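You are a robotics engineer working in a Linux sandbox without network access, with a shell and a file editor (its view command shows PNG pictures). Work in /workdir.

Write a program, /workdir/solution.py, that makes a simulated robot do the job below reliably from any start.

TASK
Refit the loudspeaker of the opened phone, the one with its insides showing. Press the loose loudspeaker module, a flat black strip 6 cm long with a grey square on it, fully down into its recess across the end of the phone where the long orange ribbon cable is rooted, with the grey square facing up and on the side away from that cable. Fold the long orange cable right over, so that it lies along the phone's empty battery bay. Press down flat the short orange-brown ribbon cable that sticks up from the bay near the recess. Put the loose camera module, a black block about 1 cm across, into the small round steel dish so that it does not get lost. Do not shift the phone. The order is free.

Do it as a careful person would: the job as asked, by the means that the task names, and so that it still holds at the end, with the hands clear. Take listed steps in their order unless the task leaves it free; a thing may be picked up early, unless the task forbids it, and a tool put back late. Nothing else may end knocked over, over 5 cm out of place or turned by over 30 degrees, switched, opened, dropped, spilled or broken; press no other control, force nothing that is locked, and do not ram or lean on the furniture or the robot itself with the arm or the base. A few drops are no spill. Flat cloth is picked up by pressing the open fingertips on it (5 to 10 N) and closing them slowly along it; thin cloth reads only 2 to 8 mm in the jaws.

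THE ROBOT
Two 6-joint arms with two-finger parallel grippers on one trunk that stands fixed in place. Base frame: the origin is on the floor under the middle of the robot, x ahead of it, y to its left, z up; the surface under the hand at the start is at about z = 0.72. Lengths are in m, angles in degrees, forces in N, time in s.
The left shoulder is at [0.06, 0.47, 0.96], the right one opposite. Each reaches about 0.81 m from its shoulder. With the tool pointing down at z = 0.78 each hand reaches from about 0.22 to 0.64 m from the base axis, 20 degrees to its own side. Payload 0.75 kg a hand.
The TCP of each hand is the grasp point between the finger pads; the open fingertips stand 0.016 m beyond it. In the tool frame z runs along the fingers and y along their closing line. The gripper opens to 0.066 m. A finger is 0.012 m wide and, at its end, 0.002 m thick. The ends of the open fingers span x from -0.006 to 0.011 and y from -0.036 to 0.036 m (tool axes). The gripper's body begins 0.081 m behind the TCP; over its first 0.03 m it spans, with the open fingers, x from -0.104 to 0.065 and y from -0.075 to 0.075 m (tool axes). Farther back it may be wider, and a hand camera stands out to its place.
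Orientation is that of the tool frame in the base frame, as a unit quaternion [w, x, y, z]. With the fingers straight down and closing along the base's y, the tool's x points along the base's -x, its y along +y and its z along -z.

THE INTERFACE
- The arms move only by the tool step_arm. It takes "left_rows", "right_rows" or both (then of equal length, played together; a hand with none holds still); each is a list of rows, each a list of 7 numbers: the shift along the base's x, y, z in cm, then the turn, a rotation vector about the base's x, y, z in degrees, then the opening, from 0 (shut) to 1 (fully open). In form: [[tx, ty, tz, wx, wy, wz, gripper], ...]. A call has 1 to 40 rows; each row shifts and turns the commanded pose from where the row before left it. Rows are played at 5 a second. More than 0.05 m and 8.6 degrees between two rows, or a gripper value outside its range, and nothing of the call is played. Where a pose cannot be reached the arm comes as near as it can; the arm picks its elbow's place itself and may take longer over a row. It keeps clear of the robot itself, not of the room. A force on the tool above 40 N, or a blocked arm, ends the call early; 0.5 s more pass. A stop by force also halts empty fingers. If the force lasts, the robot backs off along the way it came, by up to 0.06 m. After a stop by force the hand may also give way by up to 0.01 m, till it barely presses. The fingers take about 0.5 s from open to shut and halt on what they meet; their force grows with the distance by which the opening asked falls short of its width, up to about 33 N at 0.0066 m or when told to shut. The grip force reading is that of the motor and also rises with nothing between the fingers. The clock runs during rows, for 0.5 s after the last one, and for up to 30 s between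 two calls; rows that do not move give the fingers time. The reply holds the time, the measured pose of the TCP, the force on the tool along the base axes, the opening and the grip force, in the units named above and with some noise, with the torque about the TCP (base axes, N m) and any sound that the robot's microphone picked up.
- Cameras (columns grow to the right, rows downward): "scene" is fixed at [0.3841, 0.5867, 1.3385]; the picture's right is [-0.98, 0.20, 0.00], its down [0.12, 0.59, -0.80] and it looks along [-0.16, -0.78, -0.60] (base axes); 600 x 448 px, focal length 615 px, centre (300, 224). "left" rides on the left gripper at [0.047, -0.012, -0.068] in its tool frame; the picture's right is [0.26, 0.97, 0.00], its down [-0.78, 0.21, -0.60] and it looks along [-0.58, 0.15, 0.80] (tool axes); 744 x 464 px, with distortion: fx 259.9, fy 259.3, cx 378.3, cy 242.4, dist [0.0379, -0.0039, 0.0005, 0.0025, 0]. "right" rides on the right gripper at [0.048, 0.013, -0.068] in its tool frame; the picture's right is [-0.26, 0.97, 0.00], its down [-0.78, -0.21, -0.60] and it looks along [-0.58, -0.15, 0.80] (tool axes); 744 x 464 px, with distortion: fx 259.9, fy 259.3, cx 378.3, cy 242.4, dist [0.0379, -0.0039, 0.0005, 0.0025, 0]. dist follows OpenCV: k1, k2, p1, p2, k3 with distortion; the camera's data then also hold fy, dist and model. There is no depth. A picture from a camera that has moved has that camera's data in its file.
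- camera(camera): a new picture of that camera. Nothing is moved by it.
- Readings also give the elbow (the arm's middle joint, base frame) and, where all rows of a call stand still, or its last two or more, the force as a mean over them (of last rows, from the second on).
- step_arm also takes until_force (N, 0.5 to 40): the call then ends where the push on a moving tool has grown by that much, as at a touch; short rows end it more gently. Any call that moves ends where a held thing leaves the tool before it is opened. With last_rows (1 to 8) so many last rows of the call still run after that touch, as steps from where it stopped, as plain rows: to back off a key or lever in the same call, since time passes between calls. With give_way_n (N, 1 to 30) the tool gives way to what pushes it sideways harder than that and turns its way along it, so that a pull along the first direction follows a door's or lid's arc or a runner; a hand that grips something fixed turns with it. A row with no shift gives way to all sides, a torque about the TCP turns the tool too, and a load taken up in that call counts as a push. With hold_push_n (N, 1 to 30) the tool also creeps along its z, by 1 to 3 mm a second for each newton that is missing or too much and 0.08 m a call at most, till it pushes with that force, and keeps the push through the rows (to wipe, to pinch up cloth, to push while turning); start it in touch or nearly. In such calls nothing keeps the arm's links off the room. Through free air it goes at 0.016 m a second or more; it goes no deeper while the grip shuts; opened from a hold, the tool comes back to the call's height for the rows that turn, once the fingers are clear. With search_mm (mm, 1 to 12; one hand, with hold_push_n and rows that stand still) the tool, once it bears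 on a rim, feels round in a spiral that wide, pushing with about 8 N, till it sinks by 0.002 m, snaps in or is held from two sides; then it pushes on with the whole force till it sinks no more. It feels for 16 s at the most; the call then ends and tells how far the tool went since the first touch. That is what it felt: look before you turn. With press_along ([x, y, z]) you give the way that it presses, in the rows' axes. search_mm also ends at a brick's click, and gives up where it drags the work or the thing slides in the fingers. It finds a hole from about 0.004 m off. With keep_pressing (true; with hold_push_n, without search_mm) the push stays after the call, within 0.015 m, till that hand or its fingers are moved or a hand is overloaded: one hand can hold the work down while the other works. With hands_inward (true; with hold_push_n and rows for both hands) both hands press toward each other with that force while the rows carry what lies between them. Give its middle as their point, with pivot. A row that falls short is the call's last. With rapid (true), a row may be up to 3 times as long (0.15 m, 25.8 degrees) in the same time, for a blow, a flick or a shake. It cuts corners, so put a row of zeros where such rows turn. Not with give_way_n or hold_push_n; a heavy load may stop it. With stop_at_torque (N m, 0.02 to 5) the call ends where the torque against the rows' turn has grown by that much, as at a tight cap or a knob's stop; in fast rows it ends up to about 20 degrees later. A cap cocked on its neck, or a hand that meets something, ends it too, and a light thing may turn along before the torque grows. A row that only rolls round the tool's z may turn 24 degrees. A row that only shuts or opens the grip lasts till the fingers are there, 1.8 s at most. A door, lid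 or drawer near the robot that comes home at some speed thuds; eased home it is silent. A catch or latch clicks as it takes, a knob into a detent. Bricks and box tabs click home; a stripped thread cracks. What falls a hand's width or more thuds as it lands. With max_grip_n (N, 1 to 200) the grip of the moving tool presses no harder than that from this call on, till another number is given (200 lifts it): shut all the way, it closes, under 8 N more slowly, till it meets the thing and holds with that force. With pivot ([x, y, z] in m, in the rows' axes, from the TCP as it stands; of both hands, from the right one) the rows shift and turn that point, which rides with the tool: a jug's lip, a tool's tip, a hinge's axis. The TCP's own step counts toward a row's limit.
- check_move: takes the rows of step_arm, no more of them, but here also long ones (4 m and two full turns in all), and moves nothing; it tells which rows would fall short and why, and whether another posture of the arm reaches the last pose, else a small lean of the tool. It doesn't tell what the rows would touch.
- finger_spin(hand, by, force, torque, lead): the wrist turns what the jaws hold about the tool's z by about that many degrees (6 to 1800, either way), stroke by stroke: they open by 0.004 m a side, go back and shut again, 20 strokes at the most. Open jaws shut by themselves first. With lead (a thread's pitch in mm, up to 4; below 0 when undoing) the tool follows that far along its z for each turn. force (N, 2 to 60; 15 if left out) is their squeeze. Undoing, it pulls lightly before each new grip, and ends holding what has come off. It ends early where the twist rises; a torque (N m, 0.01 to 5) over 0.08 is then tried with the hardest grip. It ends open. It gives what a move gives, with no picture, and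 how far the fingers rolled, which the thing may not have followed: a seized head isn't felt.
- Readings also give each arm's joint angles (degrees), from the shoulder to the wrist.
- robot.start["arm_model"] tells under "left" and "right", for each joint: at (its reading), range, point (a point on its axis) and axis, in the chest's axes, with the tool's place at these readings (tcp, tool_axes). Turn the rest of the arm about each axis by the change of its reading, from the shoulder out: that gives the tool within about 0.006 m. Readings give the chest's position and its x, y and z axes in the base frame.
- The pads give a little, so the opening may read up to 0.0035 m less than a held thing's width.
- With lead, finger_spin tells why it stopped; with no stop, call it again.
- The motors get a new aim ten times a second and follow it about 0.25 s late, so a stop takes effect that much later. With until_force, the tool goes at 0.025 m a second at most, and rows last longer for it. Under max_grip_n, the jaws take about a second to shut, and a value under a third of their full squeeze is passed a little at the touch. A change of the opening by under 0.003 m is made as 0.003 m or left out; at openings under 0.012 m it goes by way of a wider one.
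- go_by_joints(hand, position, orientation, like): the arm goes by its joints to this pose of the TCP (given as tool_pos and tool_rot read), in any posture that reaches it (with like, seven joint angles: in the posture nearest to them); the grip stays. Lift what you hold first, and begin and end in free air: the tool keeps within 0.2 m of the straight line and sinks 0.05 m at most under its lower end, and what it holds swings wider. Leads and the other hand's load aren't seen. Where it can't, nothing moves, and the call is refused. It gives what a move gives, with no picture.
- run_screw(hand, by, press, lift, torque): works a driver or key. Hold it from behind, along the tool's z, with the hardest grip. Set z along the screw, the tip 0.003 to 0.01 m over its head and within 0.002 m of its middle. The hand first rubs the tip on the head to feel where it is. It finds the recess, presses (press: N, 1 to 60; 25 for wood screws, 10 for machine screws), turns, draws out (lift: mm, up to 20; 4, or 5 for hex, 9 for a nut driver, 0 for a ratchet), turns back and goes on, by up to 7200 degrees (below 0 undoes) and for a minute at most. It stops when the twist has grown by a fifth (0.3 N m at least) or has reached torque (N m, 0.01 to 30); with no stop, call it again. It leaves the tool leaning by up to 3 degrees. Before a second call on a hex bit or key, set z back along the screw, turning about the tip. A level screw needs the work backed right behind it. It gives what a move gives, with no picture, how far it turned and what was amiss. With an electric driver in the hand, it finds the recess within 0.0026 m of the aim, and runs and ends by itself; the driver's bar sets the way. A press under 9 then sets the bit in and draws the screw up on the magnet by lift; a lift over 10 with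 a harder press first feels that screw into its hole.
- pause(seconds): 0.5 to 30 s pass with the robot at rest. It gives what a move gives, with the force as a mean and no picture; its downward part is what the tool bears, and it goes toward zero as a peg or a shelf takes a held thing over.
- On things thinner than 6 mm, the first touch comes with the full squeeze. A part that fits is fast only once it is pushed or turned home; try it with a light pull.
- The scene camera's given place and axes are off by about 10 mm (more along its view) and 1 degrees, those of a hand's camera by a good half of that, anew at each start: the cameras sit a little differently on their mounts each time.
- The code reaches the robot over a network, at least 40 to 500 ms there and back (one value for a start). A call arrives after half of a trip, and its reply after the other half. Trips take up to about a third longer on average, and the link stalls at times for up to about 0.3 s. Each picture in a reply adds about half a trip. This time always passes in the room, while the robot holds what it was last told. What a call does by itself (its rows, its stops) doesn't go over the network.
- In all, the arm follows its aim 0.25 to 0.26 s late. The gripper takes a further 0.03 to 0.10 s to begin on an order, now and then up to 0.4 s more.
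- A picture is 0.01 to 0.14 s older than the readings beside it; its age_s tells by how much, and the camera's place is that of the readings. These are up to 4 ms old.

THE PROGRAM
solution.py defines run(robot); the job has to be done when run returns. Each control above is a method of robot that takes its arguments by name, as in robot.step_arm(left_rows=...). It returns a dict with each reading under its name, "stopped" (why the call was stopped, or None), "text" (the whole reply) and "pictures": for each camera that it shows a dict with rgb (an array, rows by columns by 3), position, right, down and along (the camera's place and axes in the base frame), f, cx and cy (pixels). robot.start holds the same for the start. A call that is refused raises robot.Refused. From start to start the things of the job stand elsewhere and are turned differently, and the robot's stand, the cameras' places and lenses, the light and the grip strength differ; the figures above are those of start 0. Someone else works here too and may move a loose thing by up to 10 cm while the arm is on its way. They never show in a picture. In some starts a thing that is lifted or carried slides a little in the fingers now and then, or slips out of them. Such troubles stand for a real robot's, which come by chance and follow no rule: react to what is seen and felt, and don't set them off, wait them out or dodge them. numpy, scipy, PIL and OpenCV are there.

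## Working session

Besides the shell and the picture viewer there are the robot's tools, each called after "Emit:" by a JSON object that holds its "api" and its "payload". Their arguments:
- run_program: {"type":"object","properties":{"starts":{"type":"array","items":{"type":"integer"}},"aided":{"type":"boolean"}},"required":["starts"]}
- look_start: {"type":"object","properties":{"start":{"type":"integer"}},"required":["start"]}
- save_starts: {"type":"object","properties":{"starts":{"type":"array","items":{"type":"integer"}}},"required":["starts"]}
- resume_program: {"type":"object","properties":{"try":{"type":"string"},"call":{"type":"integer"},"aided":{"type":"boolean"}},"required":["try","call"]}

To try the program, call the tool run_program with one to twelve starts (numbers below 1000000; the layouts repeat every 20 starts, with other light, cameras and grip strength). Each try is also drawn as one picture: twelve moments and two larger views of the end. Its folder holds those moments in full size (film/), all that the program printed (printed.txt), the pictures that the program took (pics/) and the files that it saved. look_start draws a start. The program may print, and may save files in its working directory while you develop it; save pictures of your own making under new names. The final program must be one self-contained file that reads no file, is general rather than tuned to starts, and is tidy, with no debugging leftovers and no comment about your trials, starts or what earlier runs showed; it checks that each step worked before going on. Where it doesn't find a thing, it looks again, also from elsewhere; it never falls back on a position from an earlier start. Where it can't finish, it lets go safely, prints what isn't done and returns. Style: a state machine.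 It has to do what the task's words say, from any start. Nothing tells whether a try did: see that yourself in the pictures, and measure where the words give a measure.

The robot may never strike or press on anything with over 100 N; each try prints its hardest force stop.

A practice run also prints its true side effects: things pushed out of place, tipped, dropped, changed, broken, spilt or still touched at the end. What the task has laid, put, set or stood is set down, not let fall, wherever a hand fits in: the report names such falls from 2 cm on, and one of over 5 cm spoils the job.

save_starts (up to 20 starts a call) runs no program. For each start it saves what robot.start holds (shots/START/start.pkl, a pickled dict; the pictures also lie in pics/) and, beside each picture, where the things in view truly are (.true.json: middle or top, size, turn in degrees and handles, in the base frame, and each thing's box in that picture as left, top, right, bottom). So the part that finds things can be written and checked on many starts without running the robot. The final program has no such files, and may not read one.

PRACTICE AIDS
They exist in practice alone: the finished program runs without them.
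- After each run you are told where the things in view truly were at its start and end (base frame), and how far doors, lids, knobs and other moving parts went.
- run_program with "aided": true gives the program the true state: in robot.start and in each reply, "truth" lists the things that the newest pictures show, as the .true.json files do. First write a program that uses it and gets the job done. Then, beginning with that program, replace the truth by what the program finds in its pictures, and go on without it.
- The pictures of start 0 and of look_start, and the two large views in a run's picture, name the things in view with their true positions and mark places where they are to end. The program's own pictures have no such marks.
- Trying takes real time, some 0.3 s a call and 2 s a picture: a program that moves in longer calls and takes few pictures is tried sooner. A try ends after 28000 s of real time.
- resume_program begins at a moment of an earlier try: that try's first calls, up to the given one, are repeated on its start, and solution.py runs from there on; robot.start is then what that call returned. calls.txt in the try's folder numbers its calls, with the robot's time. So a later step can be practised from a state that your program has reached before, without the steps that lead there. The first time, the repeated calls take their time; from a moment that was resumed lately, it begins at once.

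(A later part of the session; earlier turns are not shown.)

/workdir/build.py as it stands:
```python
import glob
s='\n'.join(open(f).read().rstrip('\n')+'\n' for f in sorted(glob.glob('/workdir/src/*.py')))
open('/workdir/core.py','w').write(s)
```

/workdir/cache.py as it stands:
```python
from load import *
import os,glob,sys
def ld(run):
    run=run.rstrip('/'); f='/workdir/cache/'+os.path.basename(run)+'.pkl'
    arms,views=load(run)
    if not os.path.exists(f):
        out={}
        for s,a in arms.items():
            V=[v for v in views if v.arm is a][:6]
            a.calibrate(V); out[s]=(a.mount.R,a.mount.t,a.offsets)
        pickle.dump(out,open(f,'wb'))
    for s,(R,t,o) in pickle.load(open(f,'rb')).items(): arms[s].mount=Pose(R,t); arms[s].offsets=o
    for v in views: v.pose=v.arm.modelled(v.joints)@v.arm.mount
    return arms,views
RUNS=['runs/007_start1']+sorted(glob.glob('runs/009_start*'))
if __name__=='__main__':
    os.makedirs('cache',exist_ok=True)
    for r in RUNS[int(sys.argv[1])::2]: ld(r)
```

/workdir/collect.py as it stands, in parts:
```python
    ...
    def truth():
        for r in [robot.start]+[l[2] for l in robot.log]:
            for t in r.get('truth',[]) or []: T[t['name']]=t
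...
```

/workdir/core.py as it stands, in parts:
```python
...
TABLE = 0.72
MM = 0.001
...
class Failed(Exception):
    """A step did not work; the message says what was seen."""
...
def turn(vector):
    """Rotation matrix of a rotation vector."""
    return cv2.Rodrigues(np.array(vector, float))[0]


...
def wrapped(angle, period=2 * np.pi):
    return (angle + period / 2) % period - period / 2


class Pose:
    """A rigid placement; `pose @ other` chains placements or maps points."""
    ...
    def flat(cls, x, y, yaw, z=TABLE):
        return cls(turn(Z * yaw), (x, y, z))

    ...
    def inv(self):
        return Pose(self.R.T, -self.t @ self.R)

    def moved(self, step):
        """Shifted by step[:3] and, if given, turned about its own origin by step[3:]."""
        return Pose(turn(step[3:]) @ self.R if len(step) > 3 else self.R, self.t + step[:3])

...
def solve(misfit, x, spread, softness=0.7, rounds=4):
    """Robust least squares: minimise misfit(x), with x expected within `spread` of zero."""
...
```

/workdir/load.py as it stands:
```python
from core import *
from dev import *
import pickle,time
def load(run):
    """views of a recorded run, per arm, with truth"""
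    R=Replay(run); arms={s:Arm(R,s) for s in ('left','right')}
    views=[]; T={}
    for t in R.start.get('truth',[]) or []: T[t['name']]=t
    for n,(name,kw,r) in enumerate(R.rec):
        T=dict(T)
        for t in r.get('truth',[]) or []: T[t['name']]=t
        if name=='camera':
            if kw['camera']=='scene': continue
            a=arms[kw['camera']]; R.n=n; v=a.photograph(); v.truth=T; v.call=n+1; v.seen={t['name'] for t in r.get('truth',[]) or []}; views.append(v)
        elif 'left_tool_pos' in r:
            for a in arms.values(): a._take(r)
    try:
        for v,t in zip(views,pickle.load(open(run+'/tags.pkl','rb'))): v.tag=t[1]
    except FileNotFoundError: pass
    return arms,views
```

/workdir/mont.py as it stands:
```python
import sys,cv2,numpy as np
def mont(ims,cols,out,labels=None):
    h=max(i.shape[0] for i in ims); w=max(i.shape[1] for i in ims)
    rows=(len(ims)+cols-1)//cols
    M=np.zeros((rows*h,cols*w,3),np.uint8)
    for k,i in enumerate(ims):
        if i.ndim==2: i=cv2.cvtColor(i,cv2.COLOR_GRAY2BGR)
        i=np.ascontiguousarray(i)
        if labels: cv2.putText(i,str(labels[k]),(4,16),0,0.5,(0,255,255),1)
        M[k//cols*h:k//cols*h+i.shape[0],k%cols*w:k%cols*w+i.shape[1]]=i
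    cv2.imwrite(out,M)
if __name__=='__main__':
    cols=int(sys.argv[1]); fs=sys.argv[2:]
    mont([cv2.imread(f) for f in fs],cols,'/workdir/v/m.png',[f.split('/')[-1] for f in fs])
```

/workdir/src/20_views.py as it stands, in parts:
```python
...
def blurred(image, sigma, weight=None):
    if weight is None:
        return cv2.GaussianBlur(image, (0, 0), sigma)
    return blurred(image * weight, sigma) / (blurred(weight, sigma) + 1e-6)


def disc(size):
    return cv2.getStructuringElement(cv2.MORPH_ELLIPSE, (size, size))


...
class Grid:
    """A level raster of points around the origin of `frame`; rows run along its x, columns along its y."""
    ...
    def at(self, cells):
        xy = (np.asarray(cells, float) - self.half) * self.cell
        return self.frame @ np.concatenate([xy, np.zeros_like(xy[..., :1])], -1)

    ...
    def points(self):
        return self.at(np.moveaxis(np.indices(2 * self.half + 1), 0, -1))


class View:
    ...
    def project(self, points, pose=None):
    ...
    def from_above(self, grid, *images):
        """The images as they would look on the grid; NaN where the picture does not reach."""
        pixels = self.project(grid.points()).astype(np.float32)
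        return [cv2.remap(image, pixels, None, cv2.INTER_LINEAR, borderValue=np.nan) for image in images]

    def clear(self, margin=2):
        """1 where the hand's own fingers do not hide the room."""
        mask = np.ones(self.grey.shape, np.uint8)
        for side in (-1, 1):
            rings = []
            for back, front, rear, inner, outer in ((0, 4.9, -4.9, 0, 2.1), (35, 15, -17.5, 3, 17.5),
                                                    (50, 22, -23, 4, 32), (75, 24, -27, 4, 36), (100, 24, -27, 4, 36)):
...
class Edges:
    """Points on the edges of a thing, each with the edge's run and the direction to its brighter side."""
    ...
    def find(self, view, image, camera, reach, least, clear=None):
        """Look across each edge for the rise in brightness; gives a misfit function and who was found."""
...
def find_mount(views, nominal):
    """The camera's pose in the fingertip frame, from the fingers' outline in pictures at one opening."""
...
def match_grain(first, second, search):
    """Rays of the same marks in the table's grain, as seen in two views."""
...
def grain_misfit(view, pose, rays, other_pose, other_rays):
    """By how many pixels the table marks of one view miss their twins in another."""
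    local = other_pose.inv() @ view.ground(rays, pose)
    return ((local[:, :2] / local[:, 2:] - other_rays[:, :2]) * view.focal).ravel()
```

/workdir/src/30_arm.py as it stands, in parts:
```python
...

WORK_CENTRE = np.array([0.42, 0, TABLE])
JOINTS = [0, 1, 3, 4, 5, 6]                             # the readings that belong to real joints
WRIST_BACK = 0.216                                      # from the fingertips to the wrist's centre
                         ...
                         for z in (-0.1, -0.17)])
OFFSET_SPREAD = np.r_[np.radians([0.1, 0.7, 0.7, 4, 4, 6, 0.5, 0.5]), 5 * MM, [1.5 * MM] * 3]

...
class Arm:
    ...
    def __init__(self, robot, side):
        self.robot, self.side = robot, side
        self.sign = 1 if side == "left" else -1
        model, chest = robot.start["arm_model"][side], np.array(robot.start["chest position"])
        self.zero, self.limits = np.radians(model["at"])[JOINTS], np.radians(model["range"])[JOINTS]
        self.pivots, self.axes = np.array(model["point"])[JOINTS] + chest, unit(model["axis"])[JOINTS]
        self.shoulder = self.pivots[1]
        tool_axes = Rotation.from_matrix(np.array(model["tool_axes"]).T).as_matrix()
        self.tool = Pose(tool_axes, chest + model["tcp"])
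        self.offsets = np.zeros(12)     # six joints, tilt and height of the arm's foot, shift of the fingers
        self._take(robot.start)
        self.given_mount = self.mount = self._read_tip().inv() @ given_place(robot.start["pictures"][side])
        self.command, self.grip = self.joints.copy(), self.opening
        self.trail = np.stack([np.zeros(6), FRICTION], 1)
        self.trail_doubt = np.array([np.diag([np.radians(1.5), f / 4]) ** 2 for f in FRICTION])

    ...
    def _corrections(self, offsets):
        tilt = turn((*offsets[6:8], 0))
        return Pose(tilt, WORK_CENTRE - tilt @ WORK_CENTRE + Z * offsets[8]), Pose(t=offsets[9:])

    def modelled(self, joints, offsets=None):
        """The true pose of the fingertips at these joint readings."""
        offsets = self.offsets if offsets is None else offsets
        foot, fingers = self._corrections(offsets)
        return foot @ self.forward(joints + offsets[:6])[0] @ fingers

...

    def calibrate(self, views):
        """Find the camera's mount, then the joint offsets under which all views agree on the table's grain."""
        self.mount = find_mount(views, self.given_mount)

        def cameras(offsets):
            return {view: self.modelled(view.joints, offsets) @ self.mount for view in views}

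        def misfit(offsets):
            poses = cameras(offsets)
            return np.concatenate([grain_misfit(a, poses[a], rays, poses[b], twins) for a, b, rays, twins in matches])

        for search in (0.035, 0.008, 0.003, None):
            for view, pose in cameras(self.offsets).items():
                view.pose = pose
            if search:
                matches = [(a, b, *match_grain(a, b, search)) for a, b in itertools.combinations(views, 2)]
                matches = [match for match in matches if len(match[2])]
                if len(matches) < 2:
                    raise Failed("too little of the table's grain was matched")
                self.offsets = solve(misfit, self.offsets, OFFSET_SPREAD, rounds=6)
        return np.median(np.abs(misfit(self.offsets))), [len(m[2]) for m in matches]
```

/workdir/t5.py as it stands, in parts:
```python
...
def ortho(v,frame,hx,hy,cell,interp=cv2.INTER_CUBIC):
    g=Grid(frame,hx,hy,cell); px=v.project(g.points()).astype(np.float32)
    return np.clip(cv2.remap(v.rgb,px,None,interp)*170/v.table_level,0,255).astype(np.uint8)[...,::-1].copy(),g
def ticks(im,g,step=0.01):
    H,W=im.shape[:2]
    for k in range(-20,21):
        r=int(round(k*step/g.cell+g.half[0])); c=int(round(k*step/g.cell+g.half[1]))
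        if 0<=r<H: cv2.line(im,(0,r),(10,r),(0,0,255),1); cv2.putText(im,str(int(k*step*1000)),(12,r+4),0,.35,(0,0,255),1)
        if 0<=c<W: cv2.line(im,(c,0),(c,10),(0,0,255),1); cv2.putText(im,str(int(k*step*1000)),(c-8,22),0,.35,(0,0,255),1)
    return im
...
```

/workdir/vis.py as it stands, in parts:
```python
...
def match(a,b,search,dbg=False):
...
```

View /workdir/v/m.png

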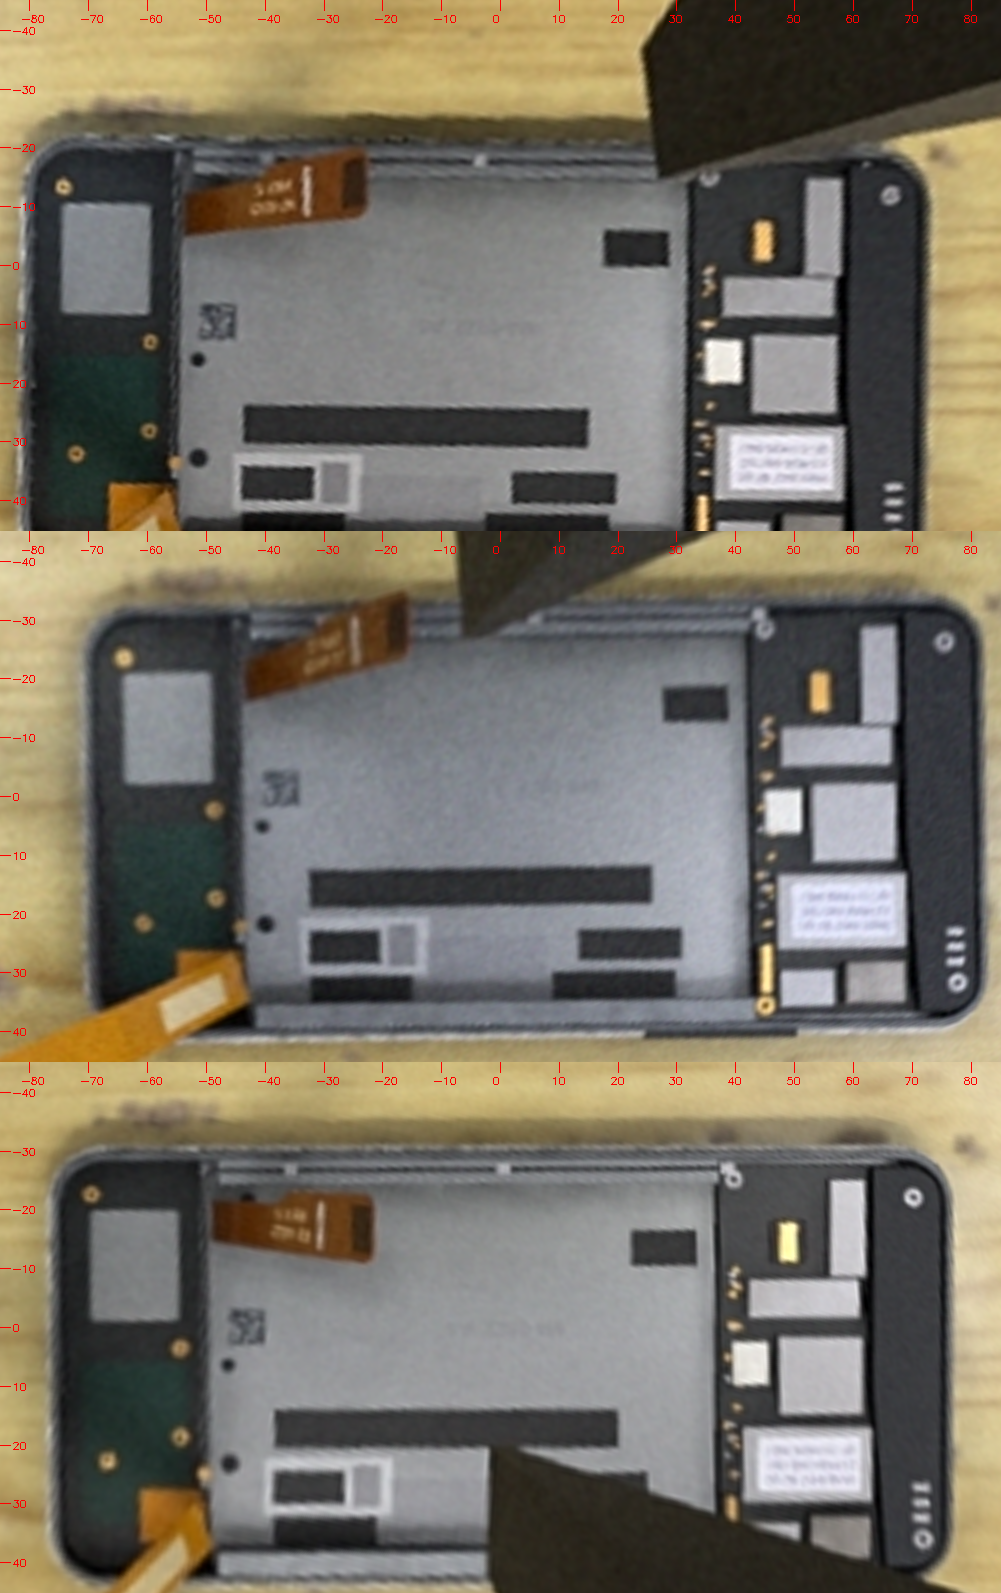

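```bash
cd /workdir && python3 - <<'E'
p='src/30_arm.py'; s=open(p).read()
a=s.index('    def calibrate(self, views):')
s=s[:a].rstrip()+'''


def calibrate(arms, views):
    """Find each camera's mount, then the offsets under which all views agree on the table's grain."""
    own = [[view for view in views if view.arm is arm] for arm in arms]
    for arm, group in zip(arms, own):
        arm.mount = find_mount(group, arm.given_mount)
    pairs = [pair for group in own for pair in itertools.combinations(group, 2)] + list(zip(*own))

    def cameras(offsets):
        return {view: arm.modelled(view.joints, part) @ arm.mount
                for arm, group, part in zip(arms, own, np.split(offsets, 2)) for view in group}

    def misfit(offsets):
        poses = cameras(offsets)
        return np.concatenate([grain_misfit(a, poses[a], rays, poses[b], twins) for a, b, rays, twins in matches])

    offsets = np.concatenate([arm.offsets for arm in arms])
    for search in (0.04, 0.02, 0.003):
        for view, pose in cameras(offsets).items():
            view.pose = pose
        matches = [(a, b, *match_grain(a, b, search)) for a, b in pairs]
        matches = [match for match in matches if len(match[2])]
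        if len(matches) < len(views):
            raise Failed("too little of the table's grain was matched")
        offsets = solve(misfit, offsets, np.tile(OFFSET_SPREAD, 2), rounds=6)
    if np.median(np.abs(misfit(offsets))) > 0.8:
        raise Failed("the views do not agree")
    for view, pose in cameras(offsets).items():
        view.pose = pose
    for arm, part in zip(arms, np.split(offsets, 2)):
        arm.offsets = part
    return np.median(np.abs(misfit(offsets))), [len(m[2]) for m in matches[-6:]]
'''
s=s.replace("np.r_[np.radians([0.1, 0.7, 0.7, 4, 4, 6, 0.5, 0.5]), 5 * MM, [1.5 * MM] * 3]","np.r_[np.radians([0.5, 0.5, 0.5, 4, 4, 6, 0.4, 0.4]), [4 * MM] * 3, [1 * MM] * 3]")
s=s.replace("np.zeros(12)     # six joints, tilt and height of the arm's foot, shift of the fingers","np.zeros(14)     # six joints, tilt and shift of the arm's foot, shift of the fingers")
s=s.replace("return Pose(tilt, WORK_CENTRE - tilt @ WORK_CENTRE + Z * offsets[8]), Pose(t=offsets[9:])","return Pose(tilt, self.shoulder - tilt @ self.shoulder + offsets[8:11]), Pose(t=offsets[11:])")
s=s.replace("WORK_CENTRE = np.array([0.42, 0, TABLE])\n","")
open(p,'w').write(s)
p='cache.py'; s=open(p).read()
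s=s.replace('''        for s,a in arms.items():
            V=[v for v in views if v.arm is a][:6]
            a.calibrate(V); out[s]=(a.mount.R,a.mount.t,a.offsets)
''','''        t=time.time(); r=calibrate(list(arms.values()),[v for a in arms.values() for v in [v for v in views if v.arm is a][:6]])
        for s,a in arms.items():
            out[s]=(a.mount.R,a.mount.t,a.offsets); print(run,s,np.degrees(a.offsets[:8]).round(2),(a.offsets[8:]*1000).round(1))
        print(r,round(time.time()-t,1))
''')
open(p,'w').write(s)
E
python3 build.py; rm cache/*; export OMP_NUM_THREADS=1 OPENBLAS_NUM_THREADS=1; (python3 cache.py 0 > /tmp/a & python3 cache.py 1 >/tmp/b; wait); cat /tmp/a /tmp/b | cut -c1-170
cat > t6.py <<'E'
from t5 import *
ims=[];lab=[]
for r in RUNS:
    arms,views=ld(r)
    for name in ('front camera module','old loudspeaker module','steel screw dish'):
        pos=[tuple(v.truth[name]['centre'][:2]) for v in views if name in v.truth]
        if len(set(pos))>1: print(r,name,[ (v.arm.side[0]+v.tag[:5],v.truth[name]['centre'][:2]) for v in views if name in v.truth])
    for v in [v for v in views if v.tag=='front camera module'][:2]:
        t=v.truth['front camera module']
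        im,g=ortho(v,Pose.flat(*t['centre'][:2],np.radians(t['yaw']),0.724),0.02,0.02,0.00017); ims.append(ticks(im,g)); lab.append(r[5:])
mont(ims,6,'v/m.png')
E
python3 t6.py | cut -c1-700
```

```text
runs/007_start1 left [ 0.51  0.01  0.33 -3.01  1.15 -0.02  0.4  -0.21] [ 3.5 -3.6  1.3 -0.   0.2  0.3]
runs/007_start1 right [ 1.41  0.56 -0.36 -3.73 -0.83  2.2  -0.32 -0.45] [-3.5  3.6  1.8 -0.4 -0.9  1.8]
(np.float64(0.20436020888895093), [113, 129, 160, 155, 164, 160]) 15.7
runs/009_start10 left [-0.78 -0.42  0.26  2.5   1.64  2.33  0.03 -0.12] [ 3.3  0.4 -2.1  0.9 -0.2  0.4]
runs/009_start10 right [ 0.06 -0.35  0.27  0.05 -0.02 -0.01 -0.18 -0.03] [-3.3 -0.4  1.  -0.3 -0.2  1.6]
(np.float64(0.2104855946071203), [140, 58, 157, 182, 181, 172]) 15.5
runs/009_start12 left [-0.24 -0.4  -0.19  1.65  0.34 -1.41 -0.02  0.36] [ 1.2  0.5 -1.   1.  -0.7 -0.5]
runs/009_start12 right [ 0.06 -0.79  0.53 -1.13  0.15 -2.2   0.    0.56] [-1.2 -0.5  1.1 -1.  -0.   0.4]
(np.float64(0.16038649182353182), [40, 135, 137, 172, 177, 137]) 14.9
runs/009_start19 left [-0.11 -0.48  0.   -0.04 -0.12  4.58  0.38  0.38] [ 1.2 -0.4  1.3  0.3  0.1  0.5]
runs/009_start19 right [ 0.21  0.18  0.21 -0.6  -2.11 -1.65 -0.01 -0.18] [-1.2  0.4  1.8  1.5 -0.3  1.5]
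(np.float64(0.1896672537484324), [96, 111, 66, 171, 97, 48]) 15.3
runs/009_start3 left [ 0.09 -0.31  0.08 -1.45 -0.25 -0.65  0.1   0.27] [ 0.3  0.4 -0.1  0.   0.  -0.6]
runs/009_start3 right [ 0.17 -0.2  -0.36  0.33 -1.31 -0.94 -0.19  0.27] [-0.3 -0.4  0.2  1.3  0.5  0.1]
(np.float64(0.2066504285714576), [47, 114, 142, 77, 150, 124]) 15.2
runs/009_start8 left [ 0.29  0.09  0.11 -1.57 -3.    1.36  0.02  0.05] [-6.   1.7  0.6 -0.4  0.3 -0.9]
runs/009_start8 right [-1.25 -0.69  0.05  4.66 -0.39 -0.73 -0.17  0.4 ] [ 6.  -1.7  1.6  0.3  1.5  0.4]
(np.float64(0.2183009884288798), [180, 150, 154, 170, 162, 127]) 14.3
runs/009_start0 left [-0.2  -0.6   0.49  0.28 -1.94  1.05  0.15  0.14] [-2.5  0.5 -0.4  0.4 -0.7  0.1]
runs/009_start0 right [-0.83 -0.11 -0.04  3.09 -0.17  2.55  0.02  0.02] [ 2.5 -0.5  0.8 -1.   0.2  0.1]
(np.float64(0.18170682459159998), [42, 130, 133, 180, 50, 144]) 15.3
runs/009_start11 left [ 0.04  0.06  0.72  0.01  0.37 -1.16 -0.27 -0.11] [ 0.5 -1.8  1.4 -0.3  0.1 -0.1]
runs/009_start11 right [ 0.17 -0.64  0.15 -0.7   0.78 -1.64 -0.22  0.65] [-0.5  1.8  1.8 -0.4 -0.5 -0.4]
(np.float64(0.15948670639163212), [76, 52, 173, 188, 111, 82]) 14.6
runs/009_start17 left [-0.08  0.06  0.05  1.    0.22  0.8  -0.03  0.01] [ 1.4 -0.8  0.6 -0.  -1.1 -1. ]
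runs/009_start17 right [ 0.28  0.28 -0.54 -1.62  1.86 -4.24 -0.08 -0.04] [-1.4  0.8 -0.7 -0.9  0.2 -0. ]
(np.float64(0.20823294818837515), [160, 82, 97, 172, 180, 132]) 14.9
runs/009_start2 left [ 0.26 -0.19  0.11 -1.21  0.12 -0.37 -0.16  0.21] [-2.1  1.9 -0.   0.9 -0.6  0.1]
runs/009_start2 right [-0.28  0.71 -0.28  1.46  1.65  1.05  0.39 -0.7 ] [ 2.1 -1.9 -2.2  0.1 -0.1  0.5]
(np.float64(0.2732715604326448), [155, 134, 85, 173, 116, 125]) 16.2
runs/009_start4 left [ 1.12  0.81 -0.62 -4.78  0.25 -0.38  0.12 -0.49] [-5.7 -2.  -1.2  0.2  0.4 -0.5]
runs/009_start4 right [-0.34  0.09  0.16  2.01  1.33 -0.43 -0.14 -0.27] [ 5.7  2.   2.3 -0.9  0.1  0.7]
(np.float64(0.22314059621760307), [54, 134, 170, 165, 166, 121]) 15.4
runs/007_start1 steel screw dish [('lsurve', [0.546, -0.02]), ('lsurve', [0.546, -0.02]), ('lsurve', [0.546, -0.02]), ('lsurve', [0.546, -0.02]), ('lsurve', [0.546, -0.02]), ('lsurve', [0.546, -0.02]), ('lold l', [0.546, -0.02]), ('lold l', [0.481, -0.011]), ('lfront', [0.481, -0.011]), ('lfront', [0.481, -0.011]), ('lsteel', [0.481, -0.011]), ('lphone', [0.481, -0.011]), ('rsurve', [0.481, -0.011]), ('rsurve', [0.481, -0.011]), ('rsurve', [0.481, -0.011]), ('rsurve', [0.481, -0.011]), ('rsurve', [0.481, -0.011]), ('rsurve', [0.481, -0.011]), ('rfront', [0.481, -0.011]), ('rfront', [0.481, -0.011]), ('rsteel', [0.481, -0.011]), ('rphone', [0.481, -0.011])]
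runs/009_start12 old loudspeaker module [('lsurve', [0.437, 0.1]), ('lsurve', [0.437, 0.1]), ('lsurve', [0.437, 0.1]), ('lsurve', [0.437, 0.1]), ('lsurve', [0.437, 0.1]), ('lsurve', [0.437, 0.1]), ('lold l', [0.489, 0.076]), ('lold l', [0.489, 0.076]), ('lfront', [0.489, 0.076]), ('lfront', [0.489, 0.076]), ('lphone', [0.489, 0.076]), ('rsurve', [0.489, 0.076]), ('rsurve', [0.489, 0.076]), ('rsurve', [0.489, 0.076]), ('rsurve', [0.489, 0.076]), ('rsurve', [0.489, 0.076]), ('rsurve', [0.489, 0.076]), ('rsteel', [0.489, 0.076]), ('rphone', [0.489, 0.076])]
runs/009_start3 front camera module [('lsurve', [0.532, -0.003]), ('lsurve', [0.532, -0.003]), ('lsurve', [0.532, -0.003]), ('lsurve', [0.532, -0.003]), ('lsurve', [0.532, -0.003]), ('lsurve', [0.532, -0.003]), ('lfront', [0.523, 0.05]), ('lfront', [0.519, 0.072]), ('lphone', [0.519, 0.072]), ('rsurve', [0.519, 0.072]), ('rsurve', [0.519, 0.072]), ('rsurve', [0.519, 0.072]), ('rsurve', [0.519, 0.072]), ('rsurve', [0.519, 0.072]), ('rsurve', [0.519, 0.072]), ('rold l', [0.519, 0.072]), ('rold l', [0.519, 0.072]), ('rsteel', [0.519, 0.072]), ('rphone', [0.519, 0.072])]
runs/009_start8 steel screw dish [('lsurve', [0.512, 0.058]), ('lsurve', [0.512, 0.058]), ('lsurve', [0.512, 0.058]), ('lsurve', [0.512, 0.058]), ('lsurve', [0.512, 0.058]), ('lsurve', [0.512, 0.058]), ('lold l', [0.512, 0.058]), ('lold l', [0.512, 0.058]), ('lfront', [0.512, 0.058]), ('lfront', [0.512, 0.058]), ('lsteel', [0.535, 0.121]), ('lphone', [0.535, 0.121]), ('rsurve', [0.535, 0.121]), ('rsurve', [0.535, 0.121]), ('rsurve', [0.535, 0.121]), ('rsurve', [0.535, 0.121]), ('rsurve', [0.535, 0.121]), ('rsurve', [0.535, 0.121]), ('rphone', [0.535, 0.121])]
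```

View /workdir/v/m.png

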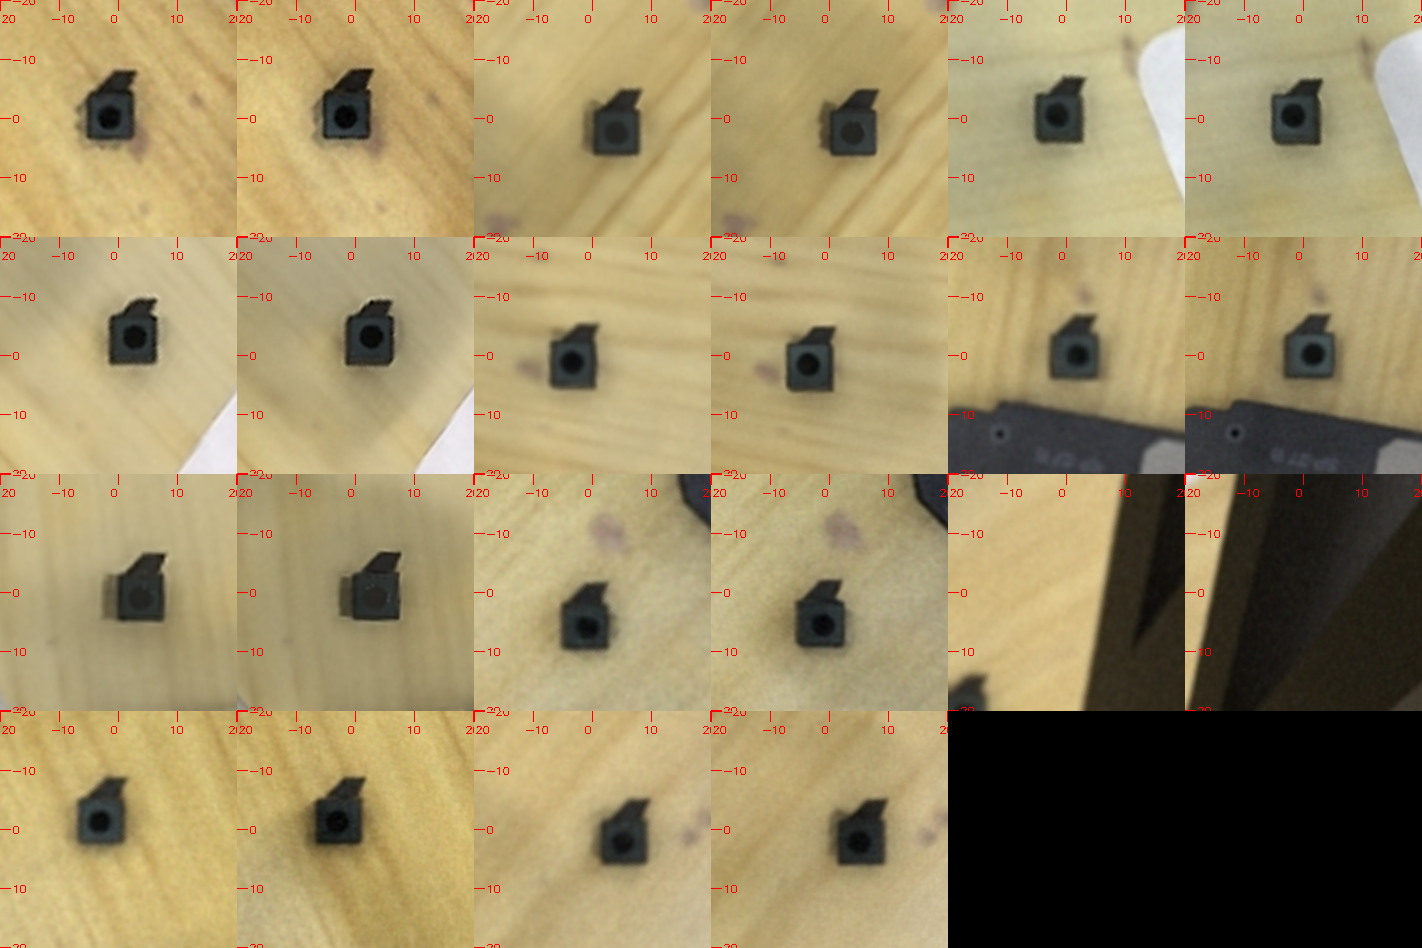

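```bash
cd /workdir
cat > t7.py <<'E'
from t5 import *
ims=[];lab=[];d=[]
for r in RUNS:
    arms,views=ld(r)
    for v in [v for v in views if v.tag=='old loudspeaker module'][1:2]:
        t=v.truth['old loudspeaker module']
        im,g=ortho(v,Pose.flat(*t['centre'][:2],np.radians(t['yaw']),0.723),0.018,0.04,0.00017); ims.append(ticks(im,g)); lab.append(r[5:])
    for v in [v for v in views if v.tag=='steel screw dish'][:1]+views[3:4]:
        t=v.truth['steel screw dish']
        im,g=ortho(v,Pose.flat(*t['centre'][:2],0,0.736),0.055,0.055,0.0005); d.append(ticks(im,g,0.02))
mont(ims,3,'v/m.png'); mont(d,6,'v/m2.png')
E
python3 t7.py
```

```text
(no output)
```

View /workdir/v/m.png

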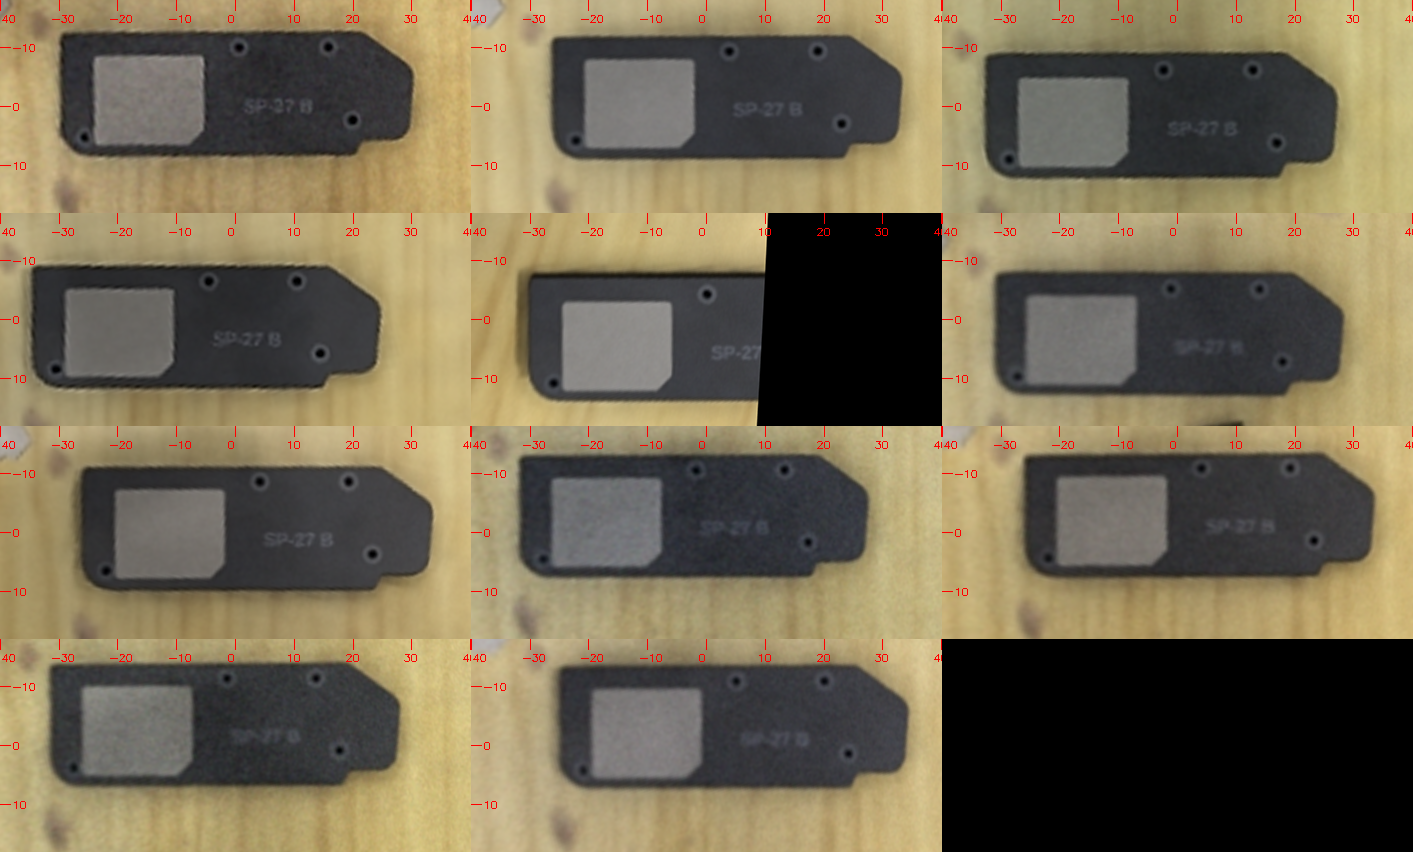

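View /workdir/v/m2.png

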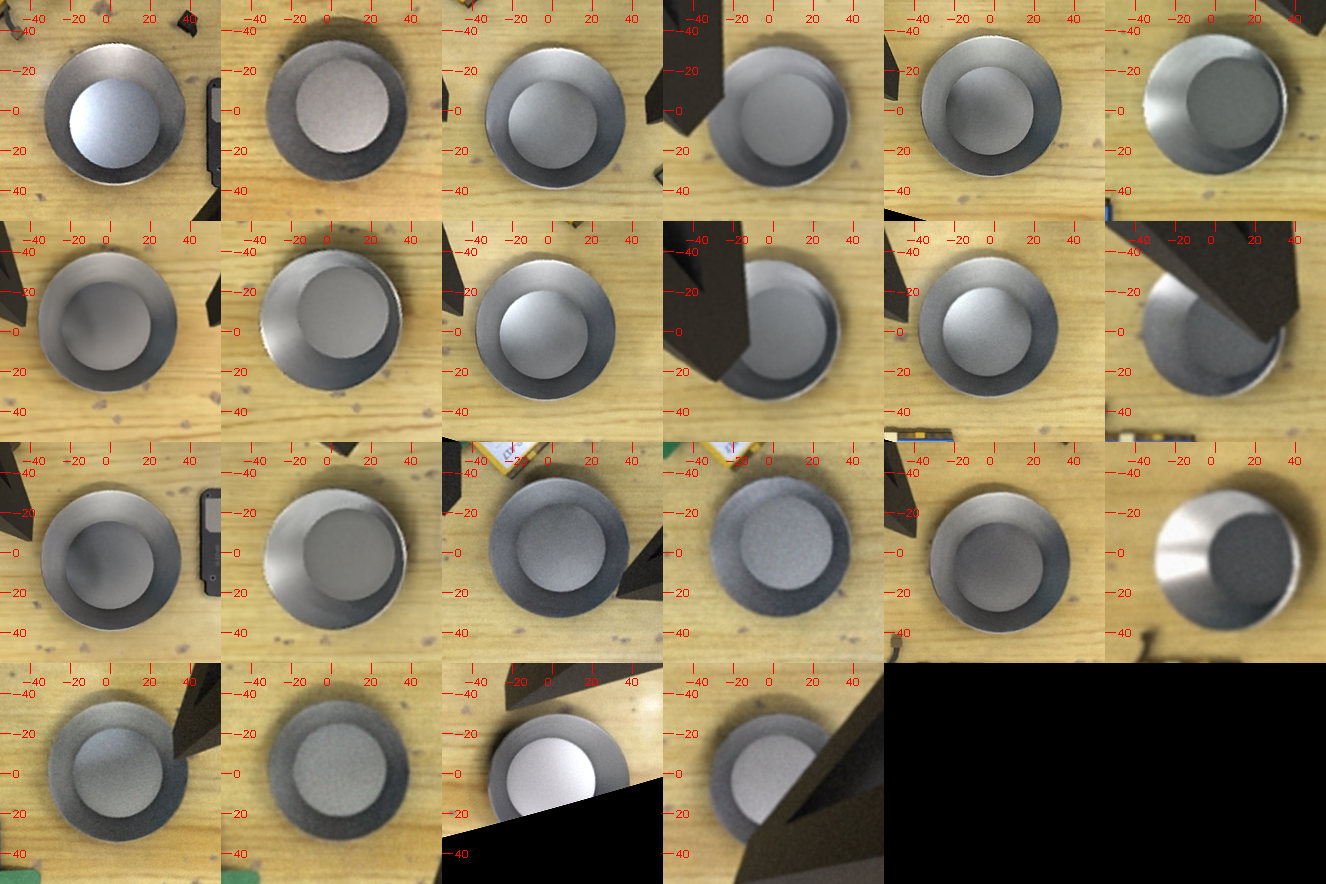

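```bash
cd /workdir && cat > src/25_things.py <<'E'

# ---------------------------------------------------------------- things

def box(x0, x1, y0, y1):
    return [(x0, y0), (x1, y0), (x1, y1), (x0, y1)]


class Shape(Edges):
    """A thing's look: anticlockwise outlines in mm, each with its height and +1 if it is bright inside, -1 if dark.

    The thing's frame has its origin on the surface that it lies on.
    """

    def __init__(self, name, outlines, cell, turns, contrast, channel="grey", solid=False):
        self.name, self.cell, self.turns, self.contrast, self.channel = name, cell, turns, contrast, channel
        lines = []
        for corners, height, inside in outlines:
            corners = np.array([(x, y, height) for x, y in corners]) * MM
            lines += [(a, b, inside * np.cross(Z, b - a)) for a, b in zip(corners, np.roll(corners, -1, 0))]
        super().__init__(lines, cell)
        self.tops, self.height = self.points.copy(), np.median(self.points[:, 2])
        self.walls = np.zeros(len(self.points), bool)
        self.walls[:len(Edges(lines[:len(outlines[0][0])], cell).points)] = solid

    def image(self, view):
        return view.yellow if self.channel == "yellow" else np.minimum(view.grey / view.table_level, 1.1)

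    def slopes(self, view, grid):
        """Rise of the image along the grid's axes, capped at the thing's contrast, and where the view tells it."""
        image = blurred(self.image(view), max(0.5 * grid.cell / view.cell, 0.3))
        image, clear, fine = view.from_above(grid, image, view.clear(), None)
        slope = np.nan_to_num(np.stack(np.gradient(blurred(image, 0.8)))) * 4 / self.contrast
        weight = cv2.erode((np.nan_to_num(clear) > 0.99).astype(np.float32), disc(5)) * fine
        return slope / np.maximum(np.hypot(*slope), 1) * weight, weight

    def search(self, views, centre, span, count=6):
        """The likeliest poses within `span` of the centre, best first."""
        grid = Grid(Pose(t=(*centre[:2], TABLE + self.height)), span[0], span[1], self.cell)
        slope, weight = map(sum, zip(*(self.slopes(view, grid) for view in views)))
        slope = (slope / (weight + 0.05 * weight.max() + 1e-9)).astype(np.float32)
        half = int(np.hypot(*self.tops[:, :2].T).max() / self.cell) + 2
        best, best_yaw = np.zeros_like(weight), np.zeros_like(weight)
        for yaw in np.arange(self.turns) * 2 * np.pi / self.turns:
            R = turn(Z * yaw)
            cells = tuple(np.round(self.tops @ R.T / self.cell).astype(int).T[:2] + half)
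            score = 0
            for part, rise in zip(slope, (self.brighter @ R.T).T):
                kernel = np.zeros((2 * half + 1,) * 2, np.float32)
                np.add.at(kernel, cells, rise / len(rise))
                score = score + cv2.filter2D(part, -1, kernel, borderType=cv2.BORDER_CONSTANT)
            best_yaw[score > best] = yaw
            best = np.maximum(best, score)
        poses = []
        while len(poses) < count and best.max() > 0.2:
            cell = np.unravel_index(best.argmax(), best.shape)
            poses.append(Pose.flat(*grid.at(cell)[:2], best_yaw[cell]))
            poses[-1].score = best.max()
            cv2.circle(best, (int(cell[1]), int(cell[0])), max(half // 3, 5), 0, -1)
        return poses

    def fit(self, view, guess, spread, reach=2 * MM):
        """Refine a pose on one view; gives it with the shares of the edges that are in view and that fit."""
        image, clear, step = self.image(view), view.clear(), np.zeros(6)
        eye = guess.inv() @ view.pose.t
        self.points = self.tops.copy()
        self.points[self.walls & (((eye - self.tops) * self.brighter).sum(1) > 0), 2] = 0
        wide = np.clip(reach * view.focal[0] / np.linalg.norm(eye), 2, 9)
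        for pixels in (wide, max(wide / 2, 2), 2):
            misfit, found, visible = self.find(view, image, guess.moved(step).inv() @ view.pose, round(pixels),
                                               0.2 * self.contrast, clear)
            if found.sum() < 8:
                return guess, visible.mean(), 0.0
            step = solve(lambda s: misfit(guess.moved(s).inv() @ view.pose), step, 3 * np.array(spread), 0.4)
        pose = guess.moved(step)
        return pose, visible.mean(), (np.abs(misfit(pose.inv() @ view.pose)) < 0.9).sum() / max(visible.sum(), 1)


LYING = [4 * MM, 4 * MM, 0.2 * MM, 0.001, 0.001, 0.15]      # how far a fit may move a thing that lies on the table

# The phone's frame is that of the seated loudspeaker: x runs from its grey square to the long cable, y along the phone.
PHONE = Shape("phone", [
    (box(-24.3, -5.7, -8.8, 6.3), 1.5, 1),      # pad in the recess
    (box(9.5, 15.6, 22.6, 81.0), 1.5, -1),      # dark strips in the battery bay
    (box(-20.9, -15.3, 83.3, 94.2), 1.5, -1),
    (box(19.9, 25.5, 22.5, 34.6), 1.5, -1),
    (box(19.9, 25.3, 68.4, 85.9), 1.5, -1),
    (box(-13.0, -6.5, 103.0, 121.5), 5.0, 1),   # shields on the main board
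    (box(-3.2, 9.6, 108.0, 122.0), 5.0, 1),
    (box(-2.5, 4.9, 100.3, 106.3), 5.0, 1),
    (box(11.7, 24.0, 102.2, 123.5), 5.0, 1),
    (box(-29.0, -13.2, 116.3, 122.2), 5.0, 1),
], cell=2 * MM, turns=120, contrast=0.35)
GREY_SQUARE = ([(-24.2, -8.75), (-8.4, -8.75), (-5.7, -6.0), (-5.7, 6.4), (-24.2, 6.4)], 3.0, 1)
SPEAKER = Shape("loudspeaker", [
    ([(-29.7, -7.5), (-26.5, -10.45), (20.0, -10.45), (21.5, -8.0), (28.0, -7.9), (29.3, -6.0), (29.7, 4.0),
      (21.3, 10.45), (-29.7, 10.45)], 3.0, -1), GREY_SQUARE], cell=1.5 * MM, turns=72, contrast=0.35, solid=True)
MODULE = Shape("camera module", [
    ([(4.0, -4.0), (4.0, 4.0), (-4.0, 4.0), (-4.0, 2.5), (-7.6, 4.3), (-7.4, 0.3), (-4.0, -2.8), (-4.0, -4.0)], 4.0, -1),
], cell=1 * MM, turns=24, contrast=0.6, solid=True)
DISH = Shape("dish", [([(35 * np.cos(a), 35 * np.sin(a)) for a in np.arange(36) * np.pi / 18], 16.0, -1)],
             cell=2 * MM, turns=1, contrast=0.8, channel="yellow")
E
python3 - <<'E'
p='/workdir/src/20_views.py'; s=open(p).read()
s=s.replace('''        pixels = self.project(grid.points()).astype(np.float32)
        return [cv2.remap(image, pixels, None, cv2.INTER_LINEAR, borderValue=np.nan) for image in images]
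''','''        pixels = self.project(grid.points()).astype(np.float32)
        return [cv2.remap(image, pixels, None, cv2.INTER_LINEAR, borderValue=(np.nan,) * 3) for image in images]

    def detail(self, points):
        """How many pixels cover a square millimetre of the table at these points."""
        away = points - self.pose.t
        depth = np.maximum(away @ self.pose.R[:, 2], 0.5 * np.linalg.norm(away, axis=-1))
        return (self.focal[0] * MM) ** 2 * np.abs(away[..., 2]) / depth ** 3
''')
open(p,'w').write(s)
p='/workdir/src/25_things.py'; s=open(p).read()
s=s.replace("image, clear, fine = view.from_above(grid, image, view.clear(), None)","image, clear = view.from_above(grid, image, view.clear())")
s=s.replace("disc(5)) * fine","disc(5)) * view.detail(grid.points())")
open(p,'w').write(s)
E
python3 build.py; cat > t8.py <<'E'
from t5 import *
def true_pose(v,sh):
    T=v.truth
    if sh is PHONE: t=T['phone speaker seat']; return Pose.flat(*t['top'][:2],np.radians(t['yaw']+90))
    if sh is SPEAKER: t=T['old loudspeaker module']; return Pose.flat(*t['centre'][:2],np.radians(t['yaw']+90))
    if sh is MODULE: t=T['front camera module']; return Pose.flat(*t['centre'][:2],np.radians(t['yaw']))@Pose(t=(0.0018,0,0))
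    t=T['steel screw dish']; return Pose.flat(*t['centre'][:2],0)
if __name__=='__main__':
  for r in RUNS[int(sys.argv[1])::2]:
    arms,views=ld(r); S=[v for v in views if v.tag=='survey']
    for sh in (PHONE,SPEAKER,MODULE,DISH):
        t=time.time(); P=sh.search(S,(0.45,0),(0.24,0.34),3); tp=true_pose(S[-1],sh); t=time.time()-t
        out=[]
        for p in P:
            F=[sh.fit(v,p,LYING) for v in S]
            q=[f[2] for f in F if f[1]>0.8]
            out.append('%.2f d%3.0f y%4.0f q%.2f'%(p.score,np.linalg.norm(p.t-tp.t)*1e3,np.degrees(wrapped(p.yaw-tp.yaw)),np.median(q) if q else -1))
        print(r[9:].ljust(8),sh.name[:6].ljust(6),'%.1fs'%t,' | '.join(out))
E
export OMP_NUM_THREADS=1 OPENBLAS_NUM_THREADS=1; (python3 t8.py 0 > /tmp/a & python3 t8.py 1 >/tmp/b; wait); cat /tmp/a /tmp/b | sort -k2,2 -s
```

```text
start1   camera 1.1s 0.63 d 74 y  51 q0.49 | 0.63 d  2 y  -9 q0.96 | 0.62 d 72 y-144 q0.49
start3   camera 0.9s 0.59 d188 y -60 q0.54 | 0.58 d232 y -60 q0.49 | 0.57 d199 y 135 q0.46
start8   camera 0.9s 0.56 d  5 y   3 q0.66 | 0.54 d134 y -42 q0.44 | 0.52 d 90 y 138 q0.49
start0   camera 1.1s 0.64 d  2 y   4 q0.91 | 0.58 d190 y -41 q0.46 | 0.57 d207 y -41 q0.54
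start2   camera 0.9s 0.60 d173 y 150 q0.48 | 0.59 d154 y -30 q0.46 | 0.56 d181 y 135 q0.51
start4   camera 0.9s 0.56 d  4 y  -6 q0.85 | 0.54 d147 y  24 q0.45 | 0.52 d197 y  39 q0.55
start1   dish   0.1s 0.41 d  1 y   0 q0.16 | 0.39 d158 y   0 q0.10 | 0.39 d 63 y   0 q0.00
start3   dish   0.1s 0.77 d  6 y   0 q0.37 | 0.37 d283 y   0 q0.15 | 0.36 d434 y   0 q0.18
start8   dish   0.1s 0.38 d  5 y   0 q0.07 | 0.37 d157 y   0 q0.31 | 0.36 d109 y   0 q0.24
start0   dish   0.1s 0.89 d  4 y   0 q0.57 | 0.40 d216 y   0 q0.19 | 0.39 d329 y   0 q0.25
start2   dish   0.1s 0.77 d  4 y   0 q0.71 | 0.36 d215 y   0 q0.15 | 0.31 d 93 y   0 q0.19
start4   dish   0.1s 0.82 d  4 y   0 q0.67 | 0.34 d258 y   0 q0.26 | 0.33 d258 y   0 q0.37
start1   loudsp 1.2s 0.82 d  3 y   0 q0.98 | 0.54 d123 y  85 q0.44 | 0.51 d 28 y-180 q0.41
start3   loudsp 1.1s 0.86 d  5 y   0 q0.97 | 0.48 d120 y  90 q0.48 | 0.46 d 25 y-180 q0.40
start8   loudsp 1.1s 0.78 d  6 y   0 q1.00 | 0.47 d118 y  85 q0.49 | 0.45 d 23 y-180 q0.43
start0   loudsp 1.3s 0.86 d  3 y   0 q0.99 | 0.46 d119 y  85 q0.38 | 0.46 d 26 y-180 q0.38
start2   loudsp 1.2s 0.79 d  4 y   0 q0.99 | 0.51 d124 y  85 q0.38 | 0.47 d166 y   0 q0.47
start4   loudsp 1.1s 0.81 d  4 y   0 q0.99 | 0.44 d118 y -85 q0.39 | 0.43 d 31 y-180 q0.40
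start1   phone  0.9s 0.72 d  3 y   2 q0.92 | 0.24 d166 y 176 q0.21 | 0.23 d117 y 179 q0.21
start3   phone  0.9s 0.70 d  6 y   2 q0.90 | 0.24 d252 y  83 q0.22 | 0.23 d193 y  56 q0.23
start8   phone  0.8s 0.60 d  9 y   2 q0.90 | 0.21 d164 y-172 q0.16
start0   phone  0.9s 0.67 d  4 y   2 q0.91 | 0.24 d308 y-124 q0.24 | 0.22 d191 y  56 q0.24
start2   phone  0.9s 0.69 d  6 y  -1 q0.91 | 0.22 d163 y-172 q0.18 | 0.21 d118 y 179 q0.20
start4   phone  0.8s 0.62 d  4 y   2 q0.92 | 0.22 d234 y -94 q0.23 | 0.21 d144 y-178 q0.20
start10  camera 0.9s 0.65 d  4 y  -6 q0.90 | 0.60 d170 y -81 q0.49 | 0.59 d126 y -81 q0.54
start12  camera 0.9s 0.61 d  4 y -10 q0.89 | 0.59 d100 y  95 q0.49 | 0.55 d243 y  65 q0.35
start19  camera 0.9s 0.62 d114 y   8 q0.59 | 0.60 d  2 y   8 q0.85 | 0.60 d116 y-172 q0.48
start11  camera 0.9s 0.62 d  6 y  -2 q0.95 | 0.61 d176 y-137 q0.46 | 0.60 d135 y-137 q0.56
start17  camera 0.9s 0.60 d  3 y   5 q0.89 | 0.56 d223 y -25 q0.38 | 0.56 d149 y 170 q0.51
start10  dish   0.1s 0.77 d  5 y   0 q0.60 | 0.37 d372 y   0 q0.19 | 0.36 d242 y   0 q0.16
start12  dish   0.1s 0.88 d  4 y   0 q0.34 | 0.38 d256 y   0 q0.18 | 0.35 d215 y   0 q0.14
start19  dish   0.1s 0.70 d  1 y   0 q0.55 | 0.36 d282 y   0 q0.19 | 0.36 d172 y   0 q0.15
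start11  dish   0.1s 0.74 d  7 y   0 q0.64 | 0.37 d337 y   0 q0.18 | 0.35 d272 y   0 q0.20
start17  dish   0.1s 0.85 d  2 y   0 q0.24 | 0.39 d269 y   0 q0.23 | 0.36 d395 y   0 q0.24
start10  loudsp 1.2s 0.84 d  4 y   0 q1.00 | 0.51 d126 y  85 q0.46 | 0.48 d 33 y 175 q0.38
start12  loudsp 1.2s 0.50 d 57 y -17 q0.49 | 0.44 d172 y-102 q0.39 | 0.44 d174 y  68 q0.42
start19  loudsp 1.2s 0.82 d  3 y   0 q1.00 | 0.51 d119 y  85 q0.38 | 0.49 d162 y   0 q0.51
start11  loudsp 1.2s 0.88 d  6 y   0 q1.00 | 0.52 d128 y  85 q0.42 | 0.47 d 34 y 175 q0.38
start17  loudsp 1.2s 0.84 d  4 y   0 q0.99 | 0.47 d 31 y-180 q0.39 | 0.46 d124 y  85 q0.42
start10  phone  0.8s 0.66 d  2 y   2 q0.93 | 0.26 d187 y  56 q0.24 | 0.23 d278 y-121 q0.22
start12  phone  0.9s 0.64 d  3 y   2 q0.88 | 0.21 d138 y 179 q0.21 | 0.21 d225 y -94 q0.31
start19  phone  0.9s 0.72 d  2 y  -1 q0.94 | 0.25 d191 y  56 q0.27 | 0.24 d117 y-178 q0.25
start11  phone  0.8s 0.70 d  2 y   2 q0.89 | 0.25 d186 y  56 q0.25 | 0.23 d305 y-124 q0.20
start17  phone  0.9s 0.64 d  2 y   2 q0.91 | 0.24 d188 y  56 q0.20 | 0.22 d136 y-178 q0.25
```

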